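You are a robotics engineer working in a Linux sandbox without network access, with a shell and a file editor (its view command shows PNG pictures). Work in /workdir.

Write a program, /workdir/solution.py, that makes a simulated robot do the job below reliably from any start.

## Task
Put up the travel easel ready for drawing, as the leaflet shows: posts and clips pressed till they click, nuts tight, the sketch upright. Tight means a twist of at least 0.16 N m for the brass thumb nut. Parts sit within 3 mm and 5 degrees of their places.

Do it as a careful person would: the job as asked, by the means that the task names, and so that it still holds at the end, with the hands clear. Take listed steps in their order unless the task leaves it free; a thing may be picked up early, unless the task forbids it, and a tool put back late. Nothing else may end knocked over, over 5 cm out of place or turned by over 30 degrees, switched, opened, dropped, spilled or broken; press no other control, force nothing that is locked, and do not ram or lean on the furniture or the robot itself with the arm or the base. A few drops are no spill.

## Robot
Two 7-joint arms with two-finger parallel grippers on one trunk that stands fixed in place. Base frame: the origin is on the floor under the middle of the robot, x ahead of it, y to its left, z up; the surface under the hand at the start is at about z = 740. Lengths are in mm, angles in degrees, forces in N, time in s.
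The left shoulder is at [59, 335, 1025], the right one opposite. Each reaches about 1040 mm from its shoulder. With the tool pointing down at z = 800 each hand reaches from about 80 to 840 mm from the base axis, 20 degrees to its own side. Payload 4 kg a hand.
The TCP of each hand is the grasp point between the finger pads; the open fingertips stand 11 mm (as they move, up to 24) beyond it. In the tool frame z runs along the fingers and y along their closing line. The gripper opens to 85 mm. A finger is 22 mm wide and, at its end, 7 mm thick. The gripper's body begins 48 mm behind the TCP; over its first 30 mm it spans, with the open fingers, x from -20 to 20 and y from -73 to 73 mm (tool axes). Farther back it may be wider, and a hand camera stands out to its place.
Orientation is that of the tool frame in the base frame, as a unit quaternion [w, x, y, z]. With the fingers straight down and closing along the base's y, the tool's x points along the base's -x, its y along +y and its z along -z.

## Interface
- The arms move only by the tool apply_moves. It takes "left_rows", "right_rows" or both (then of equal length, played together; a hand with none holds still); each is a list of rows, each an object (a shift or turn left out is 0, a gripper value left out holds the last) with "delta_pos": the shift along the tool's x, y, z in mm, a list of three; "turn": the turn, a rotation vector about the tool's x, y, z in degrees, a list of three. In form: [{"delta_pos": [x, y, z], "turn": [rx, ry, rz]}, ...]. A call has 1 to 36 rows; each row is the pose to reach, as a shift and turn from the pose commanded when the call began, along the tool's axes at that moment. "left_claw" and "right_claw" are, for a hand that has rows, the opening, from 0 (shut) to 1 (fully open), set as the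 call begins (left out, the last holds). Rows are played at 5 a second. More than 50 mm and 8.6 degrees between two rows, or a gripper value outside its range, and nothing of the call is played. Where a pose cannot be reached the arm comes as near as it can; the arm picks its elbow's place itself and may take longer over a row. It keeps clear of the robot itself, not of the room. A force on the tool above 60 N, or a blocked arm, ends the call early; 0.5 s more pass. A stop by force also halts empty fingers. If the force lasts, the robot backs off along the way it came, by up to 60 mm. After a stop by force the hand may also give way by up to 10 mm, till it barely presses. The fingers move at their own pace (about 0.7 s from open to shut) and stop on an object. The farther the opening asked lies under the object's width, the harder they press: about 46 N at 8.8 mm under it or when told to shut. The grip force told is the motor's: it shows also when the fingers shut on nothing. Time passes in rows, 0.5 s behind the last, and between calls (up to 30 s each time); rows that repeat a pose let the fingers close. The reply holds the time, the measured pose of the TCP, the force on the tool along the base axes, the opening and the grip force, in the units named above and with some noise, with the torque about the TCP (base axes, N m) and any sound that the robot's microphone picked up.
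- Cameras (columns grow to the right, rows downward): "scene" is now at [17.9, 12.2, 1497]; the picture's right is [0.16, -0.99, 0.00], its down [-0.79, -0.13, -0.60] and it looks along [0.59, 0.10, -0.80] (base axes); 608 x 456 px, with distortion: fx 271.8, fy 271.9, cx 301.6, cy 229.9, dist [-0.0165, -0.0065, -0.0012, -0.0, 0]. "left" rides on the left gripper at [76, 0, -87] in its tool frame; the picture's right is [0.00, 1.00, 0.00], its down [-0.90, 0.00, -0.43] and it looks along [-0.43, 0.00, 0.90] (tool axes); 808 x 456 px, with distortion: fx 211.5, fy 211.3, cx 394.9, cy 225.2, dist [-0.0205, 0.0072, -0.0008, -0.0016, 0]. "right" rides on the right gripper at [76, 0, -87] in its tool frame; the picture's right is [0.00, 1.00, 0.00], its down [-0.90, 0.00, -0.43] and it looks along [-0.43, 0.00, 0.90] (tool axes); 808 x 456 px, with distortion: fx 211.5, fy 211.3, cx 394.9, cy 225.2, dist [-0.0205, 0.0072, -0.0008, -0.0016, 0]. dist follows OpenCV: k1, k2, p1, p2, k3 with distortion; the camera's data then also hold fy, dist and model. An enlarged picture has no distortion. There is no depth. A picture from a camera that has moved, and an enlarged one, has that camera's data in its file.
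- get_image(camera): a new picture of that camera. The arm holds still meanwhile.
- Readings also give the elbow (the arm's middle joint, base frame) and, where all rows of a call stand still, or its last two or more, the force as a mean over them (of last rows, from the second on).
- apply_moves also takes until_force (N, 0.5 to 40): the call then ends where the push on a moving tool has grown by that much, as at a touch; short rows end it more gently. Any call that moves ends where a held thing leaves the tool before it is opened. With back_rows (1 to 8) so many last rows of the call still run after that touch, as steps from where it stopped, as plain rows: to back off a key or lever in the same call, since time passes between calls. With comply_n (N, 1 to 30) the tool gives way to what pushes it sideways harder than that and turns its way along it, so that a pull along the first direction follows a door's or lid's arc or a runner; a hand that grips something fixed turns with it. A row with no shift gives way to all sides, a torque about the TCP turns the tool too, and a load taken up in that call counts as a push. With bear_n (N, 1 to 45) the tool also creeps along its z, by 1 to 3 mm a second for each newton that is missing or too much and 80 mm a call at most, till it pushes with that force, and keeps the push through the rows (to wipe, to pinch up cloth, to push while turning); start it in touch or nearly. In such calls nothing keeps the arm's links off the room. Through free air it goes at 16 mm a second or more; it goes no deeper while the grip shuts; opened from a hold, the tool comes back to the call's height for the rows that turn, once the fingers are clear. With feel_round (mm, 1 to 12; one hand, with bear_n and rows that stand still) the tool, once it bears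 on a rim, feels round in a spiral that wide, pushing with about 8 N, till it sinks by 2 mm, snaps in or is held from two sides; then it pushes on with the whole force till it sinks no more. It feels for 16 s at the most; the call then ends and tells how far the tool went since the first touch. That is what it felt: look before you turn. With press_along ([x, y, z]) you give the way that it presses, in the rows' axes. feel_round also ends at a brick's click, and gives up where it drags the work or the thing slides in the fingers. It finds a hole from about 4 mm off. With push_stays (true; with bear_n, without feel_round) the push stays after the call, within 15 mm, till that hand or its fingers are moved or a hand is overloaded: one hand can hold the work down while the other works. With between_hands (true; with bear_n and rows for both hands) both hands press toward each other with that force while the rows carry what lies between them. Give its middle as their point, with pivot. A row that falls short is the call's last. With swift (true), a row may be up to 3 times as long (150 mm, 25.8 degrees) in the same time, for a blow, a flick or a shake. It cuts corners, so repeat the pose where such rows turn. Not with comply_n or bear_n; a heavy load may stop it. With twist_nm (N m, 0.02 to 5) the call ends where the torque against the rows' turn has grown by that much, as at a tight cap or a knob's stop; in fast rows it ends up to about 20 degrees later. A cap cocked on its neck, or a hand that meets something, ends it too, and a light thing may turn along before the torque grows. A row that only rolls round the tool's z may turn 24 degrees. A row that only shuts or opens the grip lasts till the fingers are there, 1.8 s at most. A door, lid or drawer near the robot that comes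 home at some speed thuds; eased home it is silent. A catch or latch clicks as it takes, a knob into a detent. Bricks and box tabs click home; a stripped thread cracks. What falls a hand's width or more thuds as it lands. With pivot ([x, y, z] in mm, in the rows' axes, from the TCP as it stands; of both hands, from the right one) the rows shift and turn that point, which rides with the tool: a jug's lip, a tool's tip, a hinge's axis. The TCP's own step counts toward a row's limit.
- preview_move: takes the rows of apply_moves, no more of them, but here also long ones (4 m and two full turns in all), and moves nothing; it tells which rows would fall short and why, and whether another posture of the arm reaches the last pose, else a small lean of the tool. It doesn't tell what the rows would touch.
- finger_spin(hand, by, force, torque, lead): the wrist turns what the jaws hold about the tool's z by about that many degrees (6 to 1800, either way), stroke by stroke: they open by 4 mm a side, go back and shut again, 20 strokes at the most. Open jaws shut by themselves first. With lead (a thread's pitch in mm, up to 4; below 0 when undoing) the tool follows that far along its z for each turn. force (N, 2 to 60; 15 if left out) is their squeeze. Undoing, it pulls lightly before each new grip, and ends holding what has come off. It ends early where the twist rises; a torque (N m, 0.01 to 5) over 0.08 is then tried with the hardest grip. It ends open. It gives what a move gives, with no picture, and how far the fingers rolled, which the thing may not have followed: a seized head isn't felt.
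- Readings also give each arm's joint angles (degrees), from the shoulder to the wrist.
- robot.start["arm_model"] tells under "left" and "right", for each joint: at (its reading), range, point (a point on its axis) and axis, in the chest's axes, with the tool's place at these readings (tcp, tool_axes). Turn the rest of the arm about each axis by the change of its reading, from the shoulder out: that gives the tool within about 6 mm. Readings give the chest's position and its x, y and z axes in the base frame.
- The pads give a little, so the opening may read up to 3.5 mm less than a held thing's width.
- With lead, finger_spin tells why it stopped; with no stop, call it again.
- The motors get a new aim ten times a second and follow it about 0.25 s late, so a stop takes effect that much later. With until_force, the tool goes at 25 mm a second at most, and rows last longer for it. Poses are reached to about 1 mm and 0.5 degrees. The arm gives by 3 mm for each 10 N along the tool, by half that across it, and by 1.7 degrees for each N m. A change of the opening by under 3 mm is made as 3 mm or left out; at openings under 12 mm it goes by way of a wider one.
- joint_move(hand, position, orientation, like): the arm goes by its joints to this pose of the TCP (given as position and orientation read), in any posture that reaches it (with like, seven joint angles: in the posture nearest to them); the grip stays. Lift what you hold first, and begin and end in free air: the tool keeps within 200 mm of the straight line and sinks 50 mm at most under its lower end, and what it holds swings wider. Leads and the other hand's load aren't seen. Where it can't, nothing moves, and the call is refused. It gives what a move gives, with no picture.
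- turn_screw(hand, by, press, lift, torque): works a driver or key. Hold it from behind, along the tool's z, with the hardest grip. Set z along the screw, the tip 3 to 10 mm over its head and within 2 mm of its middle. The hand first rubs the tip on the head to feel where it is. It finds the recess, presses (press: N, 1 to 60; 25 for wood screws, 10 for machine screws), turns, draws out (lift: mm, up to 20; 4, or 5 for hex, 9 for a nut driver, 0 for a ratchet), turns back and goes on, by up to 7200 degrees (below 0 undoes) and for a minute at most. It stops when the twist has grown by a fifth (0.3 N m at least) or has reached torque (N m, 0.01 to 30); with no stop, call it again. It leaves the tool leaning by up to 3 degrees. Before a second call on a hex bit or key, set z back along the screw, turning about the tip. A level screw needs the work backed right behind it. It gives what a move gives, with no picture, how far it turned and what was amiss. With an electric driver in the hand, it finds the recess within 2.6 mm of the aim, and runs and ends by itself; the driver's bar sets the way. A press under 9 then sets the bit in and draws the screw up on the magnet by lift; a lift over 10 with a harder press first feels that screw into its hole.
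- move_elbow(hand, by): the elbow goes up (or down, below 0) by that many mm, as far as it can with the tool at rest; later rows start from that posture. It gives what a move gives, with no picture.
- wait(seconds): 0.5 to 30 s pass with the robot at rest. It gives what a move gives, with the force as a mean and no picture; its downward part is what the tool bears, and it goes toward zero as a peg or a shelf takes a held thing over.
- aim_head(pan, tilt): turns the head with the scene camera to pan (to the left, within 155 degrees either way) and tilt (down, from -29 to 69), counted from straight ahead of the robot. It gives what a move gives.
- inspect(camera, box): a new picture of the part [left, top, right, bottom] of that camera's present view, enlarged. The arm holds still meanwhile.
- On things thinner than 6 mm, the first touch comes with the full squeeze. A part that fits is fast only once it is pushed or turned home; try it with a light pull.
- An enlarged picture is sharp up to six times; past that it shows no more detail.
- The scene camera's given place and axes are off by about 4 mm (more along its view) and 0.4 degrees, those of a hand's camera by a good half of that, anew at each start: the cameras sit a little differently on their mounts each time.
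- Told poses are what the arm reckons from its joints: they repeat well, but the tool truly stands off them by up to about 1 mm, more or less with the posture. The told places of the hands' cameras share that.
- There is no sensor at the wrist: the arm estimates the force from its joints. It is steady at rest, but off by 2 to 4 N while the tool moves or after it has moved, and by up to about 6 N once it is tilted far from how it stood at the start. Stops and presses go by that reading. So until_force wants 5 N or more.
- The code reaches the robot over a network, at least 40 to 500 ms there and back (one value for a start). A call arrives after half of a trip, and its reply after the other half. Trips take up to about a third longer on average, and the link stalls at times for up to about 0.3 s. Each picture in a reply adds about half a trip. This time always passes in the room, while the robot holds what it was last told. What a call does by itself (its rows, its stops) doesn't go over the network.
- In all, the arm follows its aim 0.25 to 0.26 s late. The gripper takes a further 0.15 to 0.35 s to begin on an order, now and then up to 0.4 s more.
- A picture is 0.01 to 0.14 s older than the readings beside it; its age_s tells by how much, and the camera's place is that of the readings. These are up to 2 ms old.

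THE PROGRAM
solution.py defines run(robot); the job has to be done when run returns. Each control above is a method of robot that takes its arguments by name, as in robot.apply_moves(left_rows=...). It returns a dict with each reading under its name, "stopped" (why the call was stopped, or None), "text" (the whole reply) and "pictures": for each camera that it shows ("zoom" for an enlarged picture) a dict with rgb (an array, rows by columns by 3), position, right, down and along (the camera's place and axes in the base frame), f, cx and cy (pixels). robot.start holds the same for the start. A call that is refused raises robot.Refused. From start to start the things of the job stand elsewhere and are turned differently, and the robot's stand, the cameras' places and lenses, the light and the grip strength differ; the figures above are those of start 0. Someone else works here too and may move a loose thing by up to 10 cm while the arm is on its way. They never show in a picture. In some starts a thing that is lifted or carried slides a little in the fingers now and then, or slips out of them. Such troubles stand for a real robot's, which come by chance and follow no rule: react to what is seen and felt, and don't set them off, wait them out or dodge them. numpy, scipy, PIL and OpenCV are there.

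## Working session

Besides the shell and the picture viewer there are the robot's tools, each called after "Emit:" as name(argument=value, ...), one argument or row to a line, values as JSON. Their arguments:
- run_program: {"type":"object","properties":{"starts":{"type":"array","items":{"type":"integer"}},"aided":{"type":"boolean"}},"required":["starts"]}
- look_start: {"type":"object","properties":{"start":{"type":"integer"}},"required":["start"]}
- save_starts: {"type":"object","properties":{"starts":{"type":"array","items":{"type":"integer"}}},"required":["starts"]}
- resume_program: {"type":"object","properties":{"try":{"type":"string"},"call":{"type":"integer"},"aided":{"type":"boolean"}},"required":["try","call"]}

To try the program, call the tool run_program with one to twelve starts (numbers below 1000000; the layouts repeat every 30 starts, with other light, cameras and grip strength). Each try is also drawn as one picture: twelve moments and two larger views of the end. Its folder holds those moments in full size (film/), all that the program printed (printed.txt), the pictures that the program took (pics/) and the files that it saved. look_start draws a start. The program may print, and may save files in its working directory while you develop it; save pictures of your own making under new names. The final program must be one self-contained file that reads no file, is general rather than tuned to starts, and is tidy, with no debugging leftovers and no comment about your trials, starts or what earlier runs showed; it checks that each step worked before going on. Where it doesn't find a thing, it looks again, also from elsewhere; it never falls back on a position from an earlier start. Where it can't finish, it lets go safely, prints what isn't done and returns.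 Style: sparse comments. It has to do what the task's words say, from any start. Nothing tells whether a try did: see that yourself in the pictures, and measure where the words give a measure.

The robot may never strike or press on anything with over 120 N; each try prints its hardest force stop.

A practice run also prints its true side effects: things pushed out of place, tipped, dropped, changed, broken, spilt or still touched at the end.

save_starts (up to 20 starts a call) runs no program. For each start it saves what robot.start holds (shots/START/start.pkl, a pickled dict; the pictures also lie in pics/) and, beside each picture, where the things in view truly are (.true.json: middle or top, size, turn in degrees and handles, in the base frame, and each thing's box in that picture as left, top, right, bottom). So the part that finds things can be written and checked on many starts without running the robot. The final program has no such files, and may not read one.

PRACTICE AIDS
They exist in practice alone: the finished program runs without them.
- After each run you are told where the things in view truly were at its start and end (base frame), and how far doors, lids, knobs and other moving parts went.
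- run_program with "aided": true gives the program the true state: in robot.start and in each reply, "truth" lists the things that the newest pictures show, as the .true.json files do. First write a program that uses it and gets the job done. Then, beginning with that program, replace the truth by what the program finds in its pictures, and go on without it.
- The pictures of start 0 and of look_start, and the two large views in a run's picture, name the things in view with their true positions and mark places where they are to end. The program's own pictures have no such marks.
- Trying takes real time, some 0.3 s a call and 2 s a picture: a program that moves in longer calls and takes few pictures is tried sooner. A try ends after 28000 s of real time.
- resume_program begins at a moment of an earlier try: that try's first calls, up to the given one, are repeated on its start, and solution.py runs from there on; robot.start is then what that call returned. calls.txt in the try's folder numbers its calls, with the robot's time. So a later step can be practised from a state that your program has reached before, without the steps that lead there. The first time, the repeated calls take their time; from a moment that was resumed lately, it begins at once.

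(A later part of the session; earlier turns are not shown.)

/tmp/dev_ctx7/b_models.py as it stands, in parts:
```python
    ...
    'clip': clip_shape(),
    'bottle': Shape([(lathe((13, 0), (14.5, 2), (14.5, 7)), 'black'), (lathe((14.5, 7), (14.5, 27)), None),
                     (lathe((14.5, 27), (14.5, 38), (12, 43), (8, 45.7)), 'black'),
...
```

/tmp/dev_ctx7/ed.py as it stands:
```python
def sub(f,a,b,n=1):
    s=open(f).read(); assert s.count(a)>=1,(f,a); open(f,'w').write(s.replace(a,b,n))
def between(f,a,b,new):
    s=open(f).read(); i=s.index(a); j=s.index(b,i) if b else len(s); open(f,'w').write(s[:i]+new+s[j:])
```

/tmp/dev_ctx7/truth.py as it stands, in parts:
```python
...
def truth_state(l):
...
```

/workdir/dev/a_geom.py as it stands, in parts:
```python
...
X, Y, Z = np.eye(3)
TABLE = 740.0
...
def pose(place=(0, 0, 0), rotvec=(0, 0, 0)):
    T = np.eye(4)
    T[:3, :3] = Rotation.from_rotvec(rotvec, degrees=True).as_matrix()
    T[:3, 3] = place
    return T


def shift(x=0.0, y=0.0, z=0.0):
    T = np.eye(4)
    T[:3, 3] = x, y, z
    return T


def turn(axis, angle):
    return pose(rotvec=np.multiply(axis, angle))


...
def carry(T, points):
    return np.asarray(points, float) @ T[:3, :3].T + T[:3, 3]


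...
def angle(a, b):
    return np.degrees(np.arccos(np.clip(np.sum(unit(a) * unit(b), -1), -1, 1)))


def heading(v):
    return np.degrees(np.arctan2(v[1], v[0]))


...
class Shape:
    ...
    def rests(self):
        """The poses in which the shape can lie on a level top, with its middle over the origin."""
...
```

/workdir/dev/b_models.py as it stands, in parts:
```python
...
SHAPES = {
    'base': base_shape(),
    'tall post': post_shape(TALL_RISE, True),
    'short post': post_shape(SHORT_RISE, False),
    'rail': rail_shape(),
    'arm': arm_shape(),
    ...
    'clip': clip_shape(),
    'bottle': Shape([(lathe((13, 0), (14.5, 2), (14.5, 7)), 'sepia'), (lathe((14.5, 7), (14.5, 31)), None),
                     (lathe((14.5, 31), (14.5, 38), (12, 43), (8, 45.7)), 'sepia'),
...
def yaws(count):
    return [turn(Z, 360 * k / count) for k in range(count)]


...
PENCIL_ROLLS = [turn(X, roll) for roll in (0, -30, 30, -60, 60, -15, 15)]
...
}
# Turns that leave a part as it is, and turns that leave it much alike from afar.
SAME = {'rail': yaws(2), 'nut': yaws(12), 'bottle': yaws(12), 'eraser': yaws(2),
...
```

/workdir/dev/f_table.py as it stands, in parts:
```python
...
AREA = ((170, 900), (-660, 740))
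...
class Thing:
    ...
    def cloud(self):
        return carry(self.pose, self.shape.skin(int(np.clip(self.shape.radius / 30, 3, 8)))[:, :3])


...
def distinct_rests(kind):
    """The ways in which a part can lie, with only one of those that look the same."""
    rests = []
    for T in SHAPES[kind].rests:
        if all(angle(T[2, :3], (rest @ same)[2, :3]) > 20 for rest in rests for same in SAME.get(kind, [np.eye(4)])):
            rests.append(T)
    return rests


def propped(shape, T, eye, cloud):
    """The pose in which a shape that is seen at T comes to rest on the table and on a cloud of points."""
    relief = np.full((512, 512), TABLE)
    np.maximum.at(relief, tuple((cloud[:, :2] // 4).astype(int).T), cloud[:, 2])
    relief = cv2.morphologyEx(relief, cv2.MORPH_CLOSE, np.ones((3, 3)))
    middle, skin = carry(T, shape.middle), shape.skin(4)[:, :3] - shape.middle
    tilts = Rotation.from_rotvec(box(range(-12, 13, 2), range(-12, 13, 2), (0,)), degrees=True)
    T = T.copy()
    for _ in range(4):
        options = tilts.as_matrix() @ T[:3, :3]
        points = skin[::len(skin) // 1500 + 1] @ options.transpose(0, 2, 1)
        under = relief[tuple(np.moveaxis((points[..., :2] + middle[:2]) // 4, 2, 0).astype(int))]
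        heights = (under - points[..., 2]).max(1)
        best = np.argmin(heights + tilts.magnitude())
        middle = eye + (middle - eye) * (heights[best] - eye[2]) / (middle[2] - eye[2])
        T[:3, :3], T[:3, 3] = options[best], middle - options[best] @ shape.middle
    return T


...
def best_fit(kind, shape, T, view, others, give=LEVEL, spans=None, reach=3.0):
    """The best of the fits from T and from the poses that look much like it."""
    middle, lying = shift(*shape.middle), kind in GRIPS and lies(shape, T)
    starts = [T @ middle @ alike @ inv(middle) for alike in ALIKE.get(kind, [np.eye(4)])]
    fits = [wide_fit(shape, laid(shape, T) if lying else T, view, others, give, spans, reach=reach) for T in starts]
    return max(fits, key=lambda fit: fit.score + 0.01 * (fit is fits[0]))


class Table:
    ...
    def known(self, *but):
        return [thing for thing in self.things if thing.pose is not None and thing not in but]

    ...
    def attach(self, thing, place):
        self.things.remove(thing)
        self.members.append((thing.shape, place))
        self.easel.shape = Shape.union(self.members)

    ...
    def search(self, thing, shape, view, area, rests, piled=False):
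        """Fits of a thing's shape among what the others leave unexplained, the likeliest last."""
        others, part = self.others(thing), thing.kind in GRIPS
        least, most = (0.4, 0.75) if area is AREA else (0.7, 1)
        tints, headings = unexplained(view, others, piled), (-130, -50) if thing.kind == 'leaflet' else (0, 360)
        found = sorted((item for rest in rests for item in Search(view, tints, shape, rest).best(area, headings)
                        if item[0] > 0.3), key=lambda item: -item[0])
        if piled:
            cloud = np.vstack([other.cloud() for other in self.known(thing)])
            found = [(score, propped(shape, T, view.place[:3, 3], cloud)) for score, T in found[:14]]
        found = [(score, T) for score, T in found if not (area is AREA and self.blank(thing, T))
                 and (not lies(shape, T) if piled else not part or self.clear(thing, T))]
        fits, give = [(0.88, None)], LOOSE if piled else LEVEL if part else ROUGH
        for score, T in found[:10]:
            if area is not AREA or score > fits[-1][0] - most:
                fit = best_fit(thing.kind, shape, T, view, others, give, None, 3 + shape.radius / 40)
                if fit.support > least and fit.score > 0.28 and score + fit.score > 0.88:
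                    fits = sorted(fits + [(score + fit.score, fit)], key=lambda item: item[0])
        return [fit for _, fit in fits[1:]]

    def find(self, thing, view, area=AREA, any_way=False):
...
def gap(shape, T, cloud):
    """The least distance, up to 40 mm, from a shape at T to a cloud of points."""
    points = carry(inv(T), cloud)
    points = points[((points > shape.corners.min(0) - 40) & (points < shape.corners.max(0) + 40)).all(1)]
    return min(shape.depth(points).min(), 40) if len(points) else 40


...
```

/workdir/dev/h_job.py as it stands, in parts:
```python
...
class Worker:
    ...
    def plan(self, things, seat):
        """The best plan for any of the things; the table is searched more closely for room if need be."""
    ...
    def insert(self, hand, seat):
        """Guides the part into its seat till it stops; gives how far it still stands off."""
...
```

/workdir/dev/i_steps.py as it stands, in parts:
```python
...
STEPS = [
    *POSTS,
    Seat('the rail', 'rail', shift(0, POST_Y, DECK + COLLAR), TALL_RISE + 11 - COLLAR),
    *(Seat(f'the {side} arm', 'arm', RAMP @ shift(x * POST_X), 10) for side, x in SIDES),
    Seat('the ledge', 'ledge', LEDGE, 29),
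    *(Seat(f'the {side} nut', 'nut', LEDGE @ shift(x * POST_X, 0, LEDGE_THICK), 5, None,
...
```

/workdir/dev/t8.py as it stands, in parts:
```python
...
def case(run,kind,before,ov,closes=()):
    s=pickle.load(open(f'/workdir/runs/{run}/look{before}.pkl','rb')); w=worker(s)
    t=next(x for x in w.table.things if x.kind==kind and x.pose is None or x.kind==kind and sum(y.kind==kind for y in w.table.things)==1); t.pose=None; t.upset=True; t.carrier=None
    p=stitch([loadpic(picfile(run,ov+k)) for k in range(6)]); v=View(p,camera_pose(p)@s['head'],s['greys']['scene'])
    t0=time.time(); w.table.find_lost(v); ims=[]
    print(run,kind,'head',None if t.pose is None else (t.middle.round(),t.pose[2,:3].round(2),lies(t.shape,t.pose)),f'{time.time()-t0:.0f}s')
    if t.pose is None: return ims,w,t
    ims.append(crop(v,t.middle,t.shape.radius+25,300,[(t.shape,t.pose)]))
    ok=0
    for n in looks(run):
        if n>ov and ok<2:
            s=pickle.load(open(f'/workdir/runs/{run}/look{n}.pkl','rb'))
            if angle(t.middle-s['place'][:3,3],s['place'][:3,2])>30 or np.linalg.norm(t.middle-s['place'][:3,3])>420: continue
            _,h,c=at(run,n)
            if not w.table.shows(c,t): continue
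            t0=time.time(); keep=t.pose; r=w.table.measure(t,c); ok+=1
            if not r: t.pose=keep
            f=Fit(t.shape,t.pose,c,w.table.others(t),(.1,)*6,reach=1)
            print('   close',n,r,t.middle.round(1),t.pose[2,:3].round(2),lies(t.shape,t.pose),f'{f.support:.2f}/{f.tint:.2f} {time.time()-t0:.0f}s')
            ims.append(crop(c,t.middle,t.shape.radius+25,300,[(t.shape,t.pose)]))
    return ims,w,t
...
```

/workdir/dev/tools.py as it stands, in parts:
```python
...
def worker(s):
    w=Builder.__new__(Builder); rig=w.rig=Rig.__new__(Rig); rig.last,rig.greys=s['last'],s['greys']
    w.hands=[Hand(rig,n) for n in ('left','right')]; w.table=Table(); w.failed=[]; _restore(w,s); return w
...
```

View /tmp/a.png

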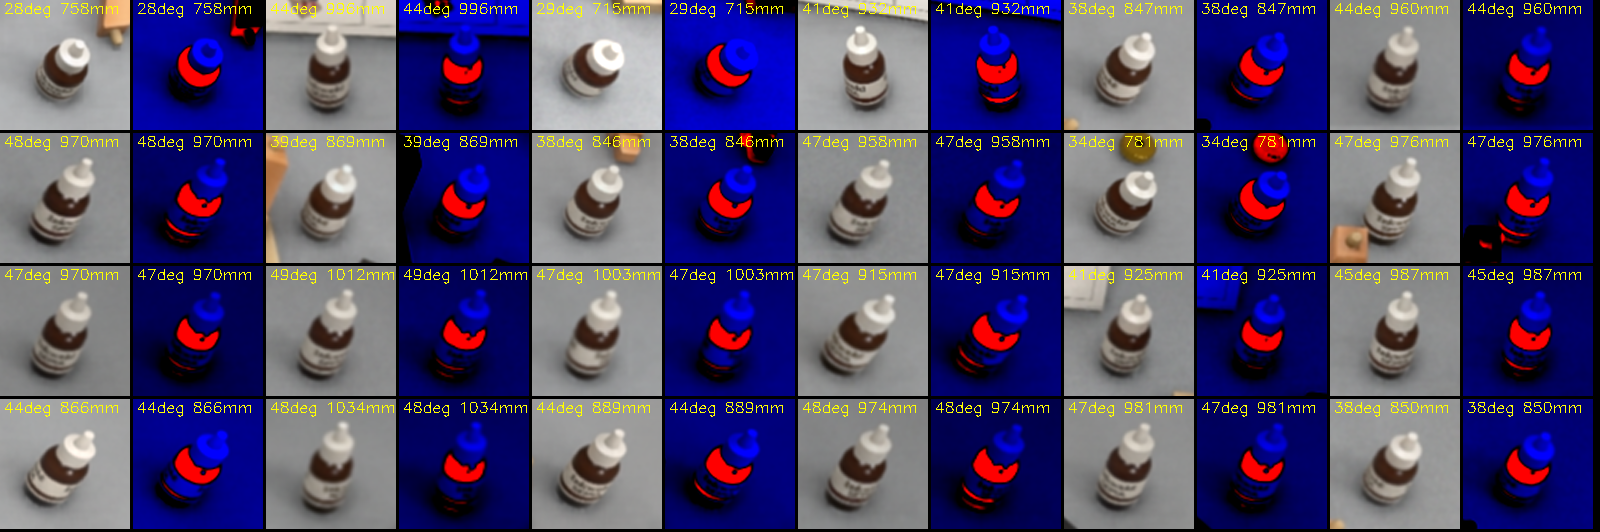

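```bash
cd /workdir/dev; python - <<'E'
from ed import *
sub('b_models.py',"(14.5, 7)), 'sepia')","(14.5, 7)), 'black')")
sub('f_table.py','''                fit = best_fit(thing.kind, shape, T, view, others, give, None, 3 + shape.radius / 40)
                if fit.support > least and fit.score > 0.28 and score + fit.score > 0.88:
                    fits = sorted(fits + [(score + fit.score, fit)], key=lambda item: item[0])
        return [fit for _, fit in fits[1:]]
''','''                spans = (8, 8, 0, 0, 0, 12) if thing.upset and score > found[0][0] - 0.1 else None
                fit = best_fit(thing.kind, shape, T, view, others, give, spans, 3 + shape.radius / 40)
                if fit.support > least and fit.score > 0.28 and (score + fit.score > 0.88 or fit.support > 0.75):
                    fits = sorted(fits + [(score + fit.score, fit)], key=lambda item: item[0])
        return [fit for _, fit in fits]
''')
sub('f_table.py','fits, give = [(0.88, None)],','fits, give = [],')
sub('f_table.py','if area is not AREA or score > fits[-1][0] - most:','if area is not AREA or not fits or score > fits[-1][0] - 0.75:')
sub('f_table.py','''        least, most = (0.4, 0.75) if area is AREA else (0.7, 1)
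''','''        least = 0.4 if area is AREA else 0.7
''')
E
python t8.py; cat truth.py dry30.py
```

```text
024_start13 pencil head (array([334.,  61., 763.]), array([0.  , 0.88, 0.48]), np.False_) 7s
   close 561 True [340.7  65.7 763.1] [ 0.01  0.   -1.  ] False 0.85/0.66 3s
   close 593 True [341.6  62.  762.2] [ 0.01  0.01 -1.  ] False 0.87/0.59 3s
024_start16 clip head (array([ 536., -247.,  772.]), array([-0.01, -0.09,  1.  ]), np.False_) 16s
   close 459 True [ 536.3 -247.3  772. ] [ 0.04 -0.06  1.  ] False 0.94/0.91 6s
   close 508 True [ 535.7 -247.   771.6] [-0.02 -0.06 -1.  ] False 0.94/0.90 6s
024_start20 bottle head (array([ 741., -254.,  754.]), array([ 0.71, -0.71,  0.  ]), np.True_) 9s
   close 567 True [ 741.6 -253.2  754.3] [ 0.71 -0.71  0.  ] True 0.82/0.65 2s
   close 573 True [ 741.4 -254.2  754.3] [ 0.71 -0.71 -0.  ] True 0.86/0.52 2s
024_start21 pencil head (array([413.,   9., 740.]), array([-0.,  0.,  1.]), np.False_) 3s
   close 498 True [411.8   7.1 743.5] [-0.  0. -1.] True 0.80/0.81 5s
   close 513 True [411.4   6.6 743.5] [-0. -0. -1.] True 0.83/0.80 5s
024_start48 bottle head (array([ 514., -247.,  754.]), array([ 0.71, -0.71, -0.  ]), np.True_) 8s
   close 829 True [ 513.8 -245.5  754.3] [ 0.71 -0.71  0.  ] True 0.86/0.73 3s
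   close 841 True [ 513.6 -246.1  754.3] [ 0.71 -0.71  0.  ] True 0.86/0.71 3s
024_start14 eraser head (array([ 889., -288.,  753.]), array([0., 0., 1.]), np.True_) 2s
('024_start14', 'clip', 403, 407) none lost
024_start48 nut head (array([ 431., -163.,  746.]), array([-0., -0.,  1.]), np.True_) 1s
   close 230 True [ 431.9 -166.1  746.5] [0. 0. 1.] True 0.65/0.87 1s
   close 233 True [ 432.8 -163.6  746.5] [-0.  0. -1.] True 0.86/0.96 1s
from tools import *
NAMES={'base':'easel base','rail':'cross rail','arm':'easel arm','ledge':'ledge','board':'board','pad':'pad','pencil':'pencil','eraser':'eraser','bottle':'bottle','short post':'short','tall post':'tall','nut':'nut'}
def truth_state(l):
    s=pickle.load(open('/workdir/runs/021_start9/state0.pkl','rb')); w=worker(s)
    d=json.load(open(sorted(glob.glob(f'/workdir/shots/{l}/pics/*scene*.true.json'))[0])); L=[v for v in d.values() if isinstance(v,list)][0]
    by={}
    for t in w.table.things:
        t.pose=None; by.setdefault(t.kind,[]).append(t)
        if t.kind in NAMES:
            c=next(x for x in L if NAMES[t.kind] in x['name']); L.remove(c)
            R=turn(Z,c['yaw']+{'eraser':90,'short post':155}.get(t.kind,0))
            R=R@{'short post':turn(Y,90),'board':UPRIGHT,'pad':UPRIGHT}.get(t.kind,np.eye(4))
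            t.pose=shift(*c['centre'])@R@shift(*-t.shape.middle)
            if t.lying: t.pose=laid(t.shape,t.pose)
    for k in ('rack','cradle'):
        r=w.table.riders(by[k][0])[0]; T=r.pose@inv(r.slot); by[k][0].pose=frame(np.r_[T[:2,3],TABLE],T[:3,1],Z)
    a,b=(t.pose[:3,3] for t in by['tall post']); by['holder'][0].pose=pose(np.r_[((a+b)/2)[:2],TABLE],Z*heading(b-a))
    w.table.seen_spots=[t.middle[:2] for t in w.table.known()]
    for t,p in zip(by['clip'],w.table.free_spots(20,70,10)[3:]): t.pose=shift(*p)@usual_rest('clip')
    by['leaflet'][0].pose=pose((w.easel.pose[0,3]+180,w.easel.pose[1,3],TABLE),Z*-90)
    s['things']=[(x.kind,x.pose,*o[2:]) for x,o in zip(w.table.things,s['things'])]; s['spots']=w.table.seen_spots
    return s
if __name__=='__main__':
    for l in range(30):
        w=worker(truth_state(l)); out=[]
        for th in w.table.known():
            if th.kind in GRIPS:
                ar=Surroundings(w.table,th); G=GRIPS[th.kind]
                pc=np.array([pose_cost(h,th.pose@G.poses,Z*35) for h in w.hands]).min(0)+G.costs/2
                best=np.inf
                for k in np.argsort(pc):
                    if pc[k]>=best: break
                    best=min(best,pc[k]+ar.grip_cost(th.pose@G.poses[k],G.widths[k]))
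                if best>2.5: out.append(f'{th.kind} {best:.1f}')
        print(l,out,flush=True)
import sys
sys.path.insert(0,'/workdir/dev')
from truth import truth_state
L=[int(a) for a in sys.argv[1:]]; sys.argv=sys.argv[:1]
exec(open('/workdir/dev/dry.py').read())
for l in L: dry(truth_state(l),l)
```

```bash
cd /workdir/dev; python - <<'E'
from ed import *
between('f_table.py','    rests = []\n    for T in SHAPES[kind].rests:','def propped','''    rests, twins = [], TWINS.get(kind, [np.eye(4)])
    for T in sorted(SHAPES[kind].rests, key=lambda T: -T[2, 2].round(1) - 0.01 * T[2, 0]):
        if all(angle(T[2, :3], (rest @ twin)[2, :3]) > 20 for rest in rests for twin in twins):
            rests.append(T)
    return rests


''')
between('b_models.py','# Turns that leave',"ALIKE =",'''# Turns that suit a part's seat as well, that leave its shape as it is, and that leave it much alike from afar.
SAME = {'rail': yaws(2), 'nut': yaws(12), 'bottle': yaws(12), 'eraser': yaws(2),
        'clip': [np.eye(4), turn(Y, 180)], 'pencil': PENCIL_ROLLS}
FLIPS = [np.eye(4)] + [turn(axis, 180) for axis in (X, Y, Z)]
TWINS = dict(SAME, rail=FLIPS, eraser=FLIPS, pencil=[turn(X, 60 * k) for k in range(6)])
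''')
sub('truth.py','if t.lying: t.pose','if t.carrier is None: t.pose')
sub('truth.py',"s['spots']=","s['v']=0; s['spots']=")
E
cat > mc.py <<'E'
"""mc.py kinds... : planner coverage for dropped parts"""
import sys; sys.path.insert(0,'/workdir/dev')
from truth import *
import time
rng=np.random.default_rng(1)
def scene(l,k):
    w=worker(truth_state(l)); t=w.table
    for seat in STEPS[:k]: t.attach(next(x for x in t.things if x.kind==seat.kind),seat.place)
    th=next(x for x in t.things if x.kind==STEPS[k].kind); th.carrier=None
    return w,th
if __name__=='__main__':
  for kind in sys.argv[2:]:
    k=[s.kind for s in STEPS].index(kind)
    for rest in distinct_rests(kind):
        res=[]; t0=time.time()
        for l in range(int(sys.argv[1])):
            w,th=scene(l*7%30,k); a,b=th.middle,carry(w.easel.pose@STEPS[k].place,th.shape.middle)
            for _ in range(60):
                p=a+(b-a)*rng.random()+rng.normal(0,25,3); T=shift(p[0],p[1],TABLE)@turn(Z,heading(th.pose[:3,0])+rng.normal(0,8) if th.shape.radius>80 else rng.random()*360)@rest
                if all(gap(th.shape,T,o.cloud())>0 and gap(o.shape,o.pose,carry(T,[th.shape.middle]))>0 for o in w.table.known(th)): break
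            else: continue
            th.pose=T
            try: p=w.plan([th],STEPS[k]); res.append(f'{len(p.legs)}')
            except Trouble:
                near=min(w.table.known(th),key=lambda o:gap(th.shape,T,o.cloud())); res.append(f'X({near.kind[:4]}{gap(th.shape,T,near.cloud()):.0f})')
        print(kind,rest[2,:3].round(2),' '.join(res),f'{time.time()-t0:.0f}s',flush=True)
E
(python mc.py 10 nut clip eraser bottle pencil > /tmp/mc1.txt 2>&1 &); python mc.py 10 'tall post' 'short post' rail arm ledge; sleep 20; cat /tmp/mc1.txt
```

```text
tall post [0. 0. 1.] 1 1 1 1 1 1 1 1 1 1 6s
tall post [ 1.    0.   -0.05] 1 1 1 1 X(base1) 1 X(base0) 2 1 1 17s
tall post [0. 1. 0.] 3 2 X(arm2) 2 X(base0) 2 2 2 2 2 16s
tall post [ 0. -1.  0.] 2 1 2 2 1 X(shor1) X(base4) 2 2 15s
tall post [-1.    0.   -0.05] 2 2 2 1 X(base7) 1 2 2 2 2 10s
short post [0. 0. 1.] 1 1 1 1 1 1 1 1 1 1 7s
short post [1. 0. 0.] X(base7) 1 X(clip8) 2 1 1 1 2 2 1 16s
short post [0. 1. 0.] 2 2 3 3 2 3 X(base6) 2 2 3 12s
short post [ 0. -1.  0.] 2 1 3 2 2 3 2 2 X(clip8) 1 14s
short post [-1.  0.  0.] 2 2 2 X(clip5) 2 2 2 3 3 1 12s
rail [0. 0. 1.] 1 1 1 X(base1) 1 1 1 X(base5) 1 1 15s
rail [1. 0. 0.] 1 1 1 1 1 1 1 1 1 1 6s
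rail [0. 1. 0.] X(base1) X(leaf15) X(base14) X(leaf5) X(leaf17) X(leaf36) X(base3) X(base17) X(leaf17) X(ledg18) 9s
arm [0. 0. 1.] 1 1 1 1 2 1 1 1 1 1 8s
arm [1. 0. 0.] X(nut4) X(base0) X(crad3) X(base4) 2 2 X(arm5) 2 X(base1) 2 20s
arm [0. 1. 0.] 1 1 1 1 2 3 1 1 1 1 13s
arm [ 0. -1.  0.] 1 X(base16) 2 X(base6) X(base7) 2 X(base2) 2 2 2 10s
arm [-1.  0.  0.] X(arm4) X(base1) X(penc6) X(base6) 2 X(arm3) 2 X(base2) X(arm1) 2 12s
arm [ 0.   -0.17 -0.98] X(base16) X(base1) X(arm16) X(arm13) X(base3) X(base40) X(base11) X(base40) X(arm2) X(crad6) 11s
ledge [0. 0. 1.] 1 1 1 1 1 1 X(rack11) 1 1 1 13s
ledge [1. 0. 0.] 1 1 1 1 X(base40) X(rack36) 1 1 X(base3) 1 6s
ledge [0. 1. 0.] X(base40) X(base40) X(base20) X(leaf40) X(base40) X(base40) X(leaf30) X(base37) X(base25) X(base7) 9s
ledge [ 0. -1.  0.] X(base40) X(leaf19) X(base33) X(base9) X(base30) X(base1) X(base8) X(leaf28) X(base40) X(leaf6) 8s
ledge [-1.  0.  0.] X(base22) X(base0) X(base3) X(base16) 2 X(base26) X(base40) X(rack13) X(base2) X(base5) 7s
ledge [ 0.   -0.19 -0.98] X(base40) X(base13) X(base12) X(base13) X(base22) X(base10) X(leaf9) X(base33) X(base31) X(leaf29) 7s
nut [0. 0. 1.] 1 1 1 1 1 1 1 2 1 1 11s
nut [ 0.75 -0.12  0.66] X(crad19) 2 1 X(penc4) X(crad12) 2 X(crad3) X(penc1) X(clip6) 2 23s
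nut [0.99 0.16 0.  ] X(crad3) X(eras28) X(hold1) X(crad5) X(base8) 2 3 X(penc4) X(clip6) 3 18s
nut [ 0.  0. -1.] 3 X(base40) 3 X(base5) X(penc9) X(base7) 3 X(nut16) X(base8) 3 14s
clip [ 0.  -0.1  1. ] 2 X(base1) X(base3) 2 X(base1) X(base0) X(base7) X(base26) X(base2) X(base27) 33s
clip [1. 0. 0.] 3 X(leaf13) X(base13) X(base13) 3 X(base9) X(base15) X(base4) X(base1) X(crad0) 21s
clip [0. 1. 0.] 2 X(leaf2) X(base12) 2 X(base4) X(base8) X(base18) 2 2 2 56s
clip [ 0. -1.  0.] 2 X(base13) X(base26) 2 X(base26) X(base26) X(base9) X(base40) X(base1) X(base19) 26s
eraser [0. 0. 1.] 1 1 1 2 1 1 1 1 1 1 13s
eraser [1. 0. 0.] 2 1 2 2 2 1 1 X(base2) X(base10) X(penc27) 12s
eraser [ 0. -1.  0.] X(hold12) X(base40) 2 2 2 2 X(base40) 2 X(base13) 2 15s
bottle [0. 0. 1.] 1 1 1 1 1 1 1 1 1 1 17s
bottle [ 0.99 -0.16  0.  ] 1 X(base40) 1 X(base40) 1 X(leaf13) 1 X(leaf10) 1 X(base19) 14s
bottle [ 0.  0. -1.] X(base0) X(hold18) X(base40) X(base24) X(base40) X(leaf17) X(hold21) X(base9) X(hold4) X(leaf1) 15s
```

```bash
cd /workdir; ls; ls -la dev; wc -l dev/[a-j]_*.py; cat /tmp/mc1.txt | tail -60
```

```text
dev
pics
runs
shots
solution.py
start0
total 300
drwxr-xr-x 2 agent agent  4096 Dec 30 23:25 .
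drwxr-xr-x 7 agent agent  4096 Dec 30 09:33 ..
-rw-r--r-- 1 agent agent  8649 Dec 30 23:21 a_geom.py
-rw-r--r-- 1 agent agent 11574 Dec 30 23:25 b_models.py
-rw-r--r-- 1 agent agent   843 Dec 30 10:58 build.py
-rw-r--r-- 1 agent agent 13290 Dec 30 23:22 c_vision.py
-rw-r--r-- 1 agent agent   618 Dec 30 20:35 checks.py
-rw-r--r-- 1 agent agent  1139 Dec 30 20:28 clips.py
-rw-r--r-- 1 agent agent  4675 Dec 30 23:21 d_search.py
-rw-r--r-- 1 agent agent  4980 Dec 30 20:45 dry.py
-rw-r--r-- 1 agent agent   206 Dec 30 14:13 dry30.py
-rw-r--r-- 1 agent agent  9147 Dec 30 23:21 e_robot.py
-rw-r--r-- 1 agent agent   234 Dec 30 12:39 ed.py
-rw-r--r-- 1 agent agent 13494 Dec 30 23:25 f_table.py
-rw-r--r-- 1 agent agent  7909 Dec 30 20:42 g_plan.py
-rw-r--r-- 1 agent agent 14898 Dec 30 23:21 h_job.py
-rw-r--r-- 1 agent agent 12097 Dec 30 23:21 i_steps.py
-rw-r--r-- 1 agent agent  1480 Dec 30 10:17 k1.py
-rwxr-xr-x 1 agent agent   327 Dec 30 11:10 lg.sh
-rwxr-xr-x 1 agent agent   709 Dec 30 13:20 lg2.sh
-rw-r--r-- 1 agent agent  1453 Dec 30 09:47 m1.py
-rw-r--r-- 1 agent agent  3242 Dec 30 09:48 m2.py
-rw-r--r-- 1 agent agent   965 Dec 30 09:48 m3.py
-rw-r--r-- 1 agent agent   947 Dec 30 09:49 m4.py
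-rw-r--r-- 1 agent agent  4756 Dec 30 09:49 m5.py
-rw-r--r-- 1 agent agent  1367 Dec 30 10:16 m6.py
-rw-r--r-- 1 agent agent  1067 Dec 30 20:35 margin.py
-rw-r--r-- 1 agent agent  1453 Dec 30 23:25 mc.py
-rw-r--r-- 1 agent agent  3195 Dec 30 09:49 metro.py
-rw-r--r-- 1 agent agent   686 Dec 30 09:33 mont.py
-rw-r--r-- 1 agent agent  1476 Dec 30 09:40 ortho.py
-rw-r--r-- 1 agent agent   386 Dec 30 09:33 p1.py
-rw-r--r-- 1 agent agent  1790 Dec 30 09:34 p2.py
-rw-r--r-- 1 agent agent  1736 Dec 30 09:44 p3.py
-rw-r--r-- 1 agent agent  2546 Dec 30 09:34 plib.py
-rw-r--r-- 1 agent agent  2788 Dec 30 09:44 probe_lib.py
-rw-r--r-- 1 agent agent   832 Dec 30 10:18 s1.py
-rw-r--r-- 1 agent agent  1615 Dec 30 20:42 sabotage.py
-rw-r--r-- 1 agent agent   985 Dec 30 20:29 slips.py
-rw-r--r-- 1 agent agent  1098 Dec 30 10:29 t1.py
-rw-r--r-- 1 agent agent   996 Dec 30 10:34 t2.py
-rw-r--r-- 1 agent agent   816 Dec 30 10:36 t3.py
-rw-r--r-- 1 agent agent   848 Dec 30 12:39 t4.py
-rw-r--r-- 1 agent agent  1328 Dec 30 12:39 t5.py
-rw-r--r-- 1 agent agent  1019 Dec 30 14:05 t6.py
-rw-r--r-- 1 agent agent   871 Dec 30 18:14 t7.py
-rw-r--r-- 1 agent agent  2150 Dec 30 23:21 t8.py
-rw-r--r-- 1 agent agent  4500 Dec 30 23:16 tools.py
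-rw-r--r-- 1 agent agent  2239 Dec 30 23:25 truth.py
-rw-r--r-- 1 agent agent  8243 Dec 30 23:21 z_trace.py
  228 dev/a_geom.py
  223 dev/b_models.py
  248 dev/c_vision.py
   78 dev/d_search.py
  188 dev/e_robot.py
  264 dev/f_table.py
  157 dev/g_plan.py
  297 dev/h_job.py
  259 dev/i_steps.py
 1942 total
nut [0. 0. 1.] 1 1 1 1 1 1 1 2 1 1 11s
nut [ 0.75 -0.12  0.66] X(crad19) 2 1 X(penc4) X(crad12) 2 X(crad3) X(penc1) X(clip6) 2 23s
nut [0.99 0.16 0.  ] X(crad3) X(eras28) X(hold1) X(crad5) X(base8) 2 3 X(penc4) X(clip6) 3 18s
nut [ 0.  0. -1.] 3 X(base40) 3 X(base5) X(penc9) X(base7) 3 X(nut16) X(base8) 3 14s
clip [ 0.  -0.1  1. ] 2 X(base1) X(base3) 2 X(base1) X(base0) X(base7) X(base26) X(base2) X(base27) 33s
clip [1. 0. 0.] 3 X(leaf13) X(base13) X(base13) 3 X(base9) X(base15) X(base4) X(base1) X(crad0) 21s
clip [0. 1. 0.] 2 X(leaf2) X(base12) 2 X(base4) X(base8) X(base18) 2 2 2 56s
clip [ 0. -1.  0.] 2 X(base13) X(base26) 2 X(base26) X(base26) X(base9) X(base40) X(base1) X(base19) 26s
eraser [0. 0. 1.] 1 1 1 2 1 1 1 1 1 1 13s
eraser [1. 0. 0.] 2 1 2 2 2 1 1 X(base2) X(base10) X(penc27) 12s
eraser [ 0. -1.  0.] X(hold12) X(base40) 2 2 2 2 X(base40) 2 X(base13) 2 15s
bottle [0. 0. 1.] 1 1 1 1 1 1 1 1 1 1 17s
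bottle [ 0.99 -0.16  0.  ] 1 X(base40) 1 X(base40) 1 X(leaf13) 1 X(leaf10) 1 X(base19) 14s
bottle [ 0.  0. -1.] X(base0) X(hold18) X(base40) X(base24) X(base40) X(leaf17) X(hold21) X(base9) X(hold4) X(leaf1) 15s
pencil [0. 0. 1.] 1 X(base18) X(crad9) X(base0) X(crad24) X(base3) X(base0) 1 X(base0) X(crad2) 13s
pencil [1. 0. 0.] 1 1 1 1 1 1 1 1 1 1 12s
```

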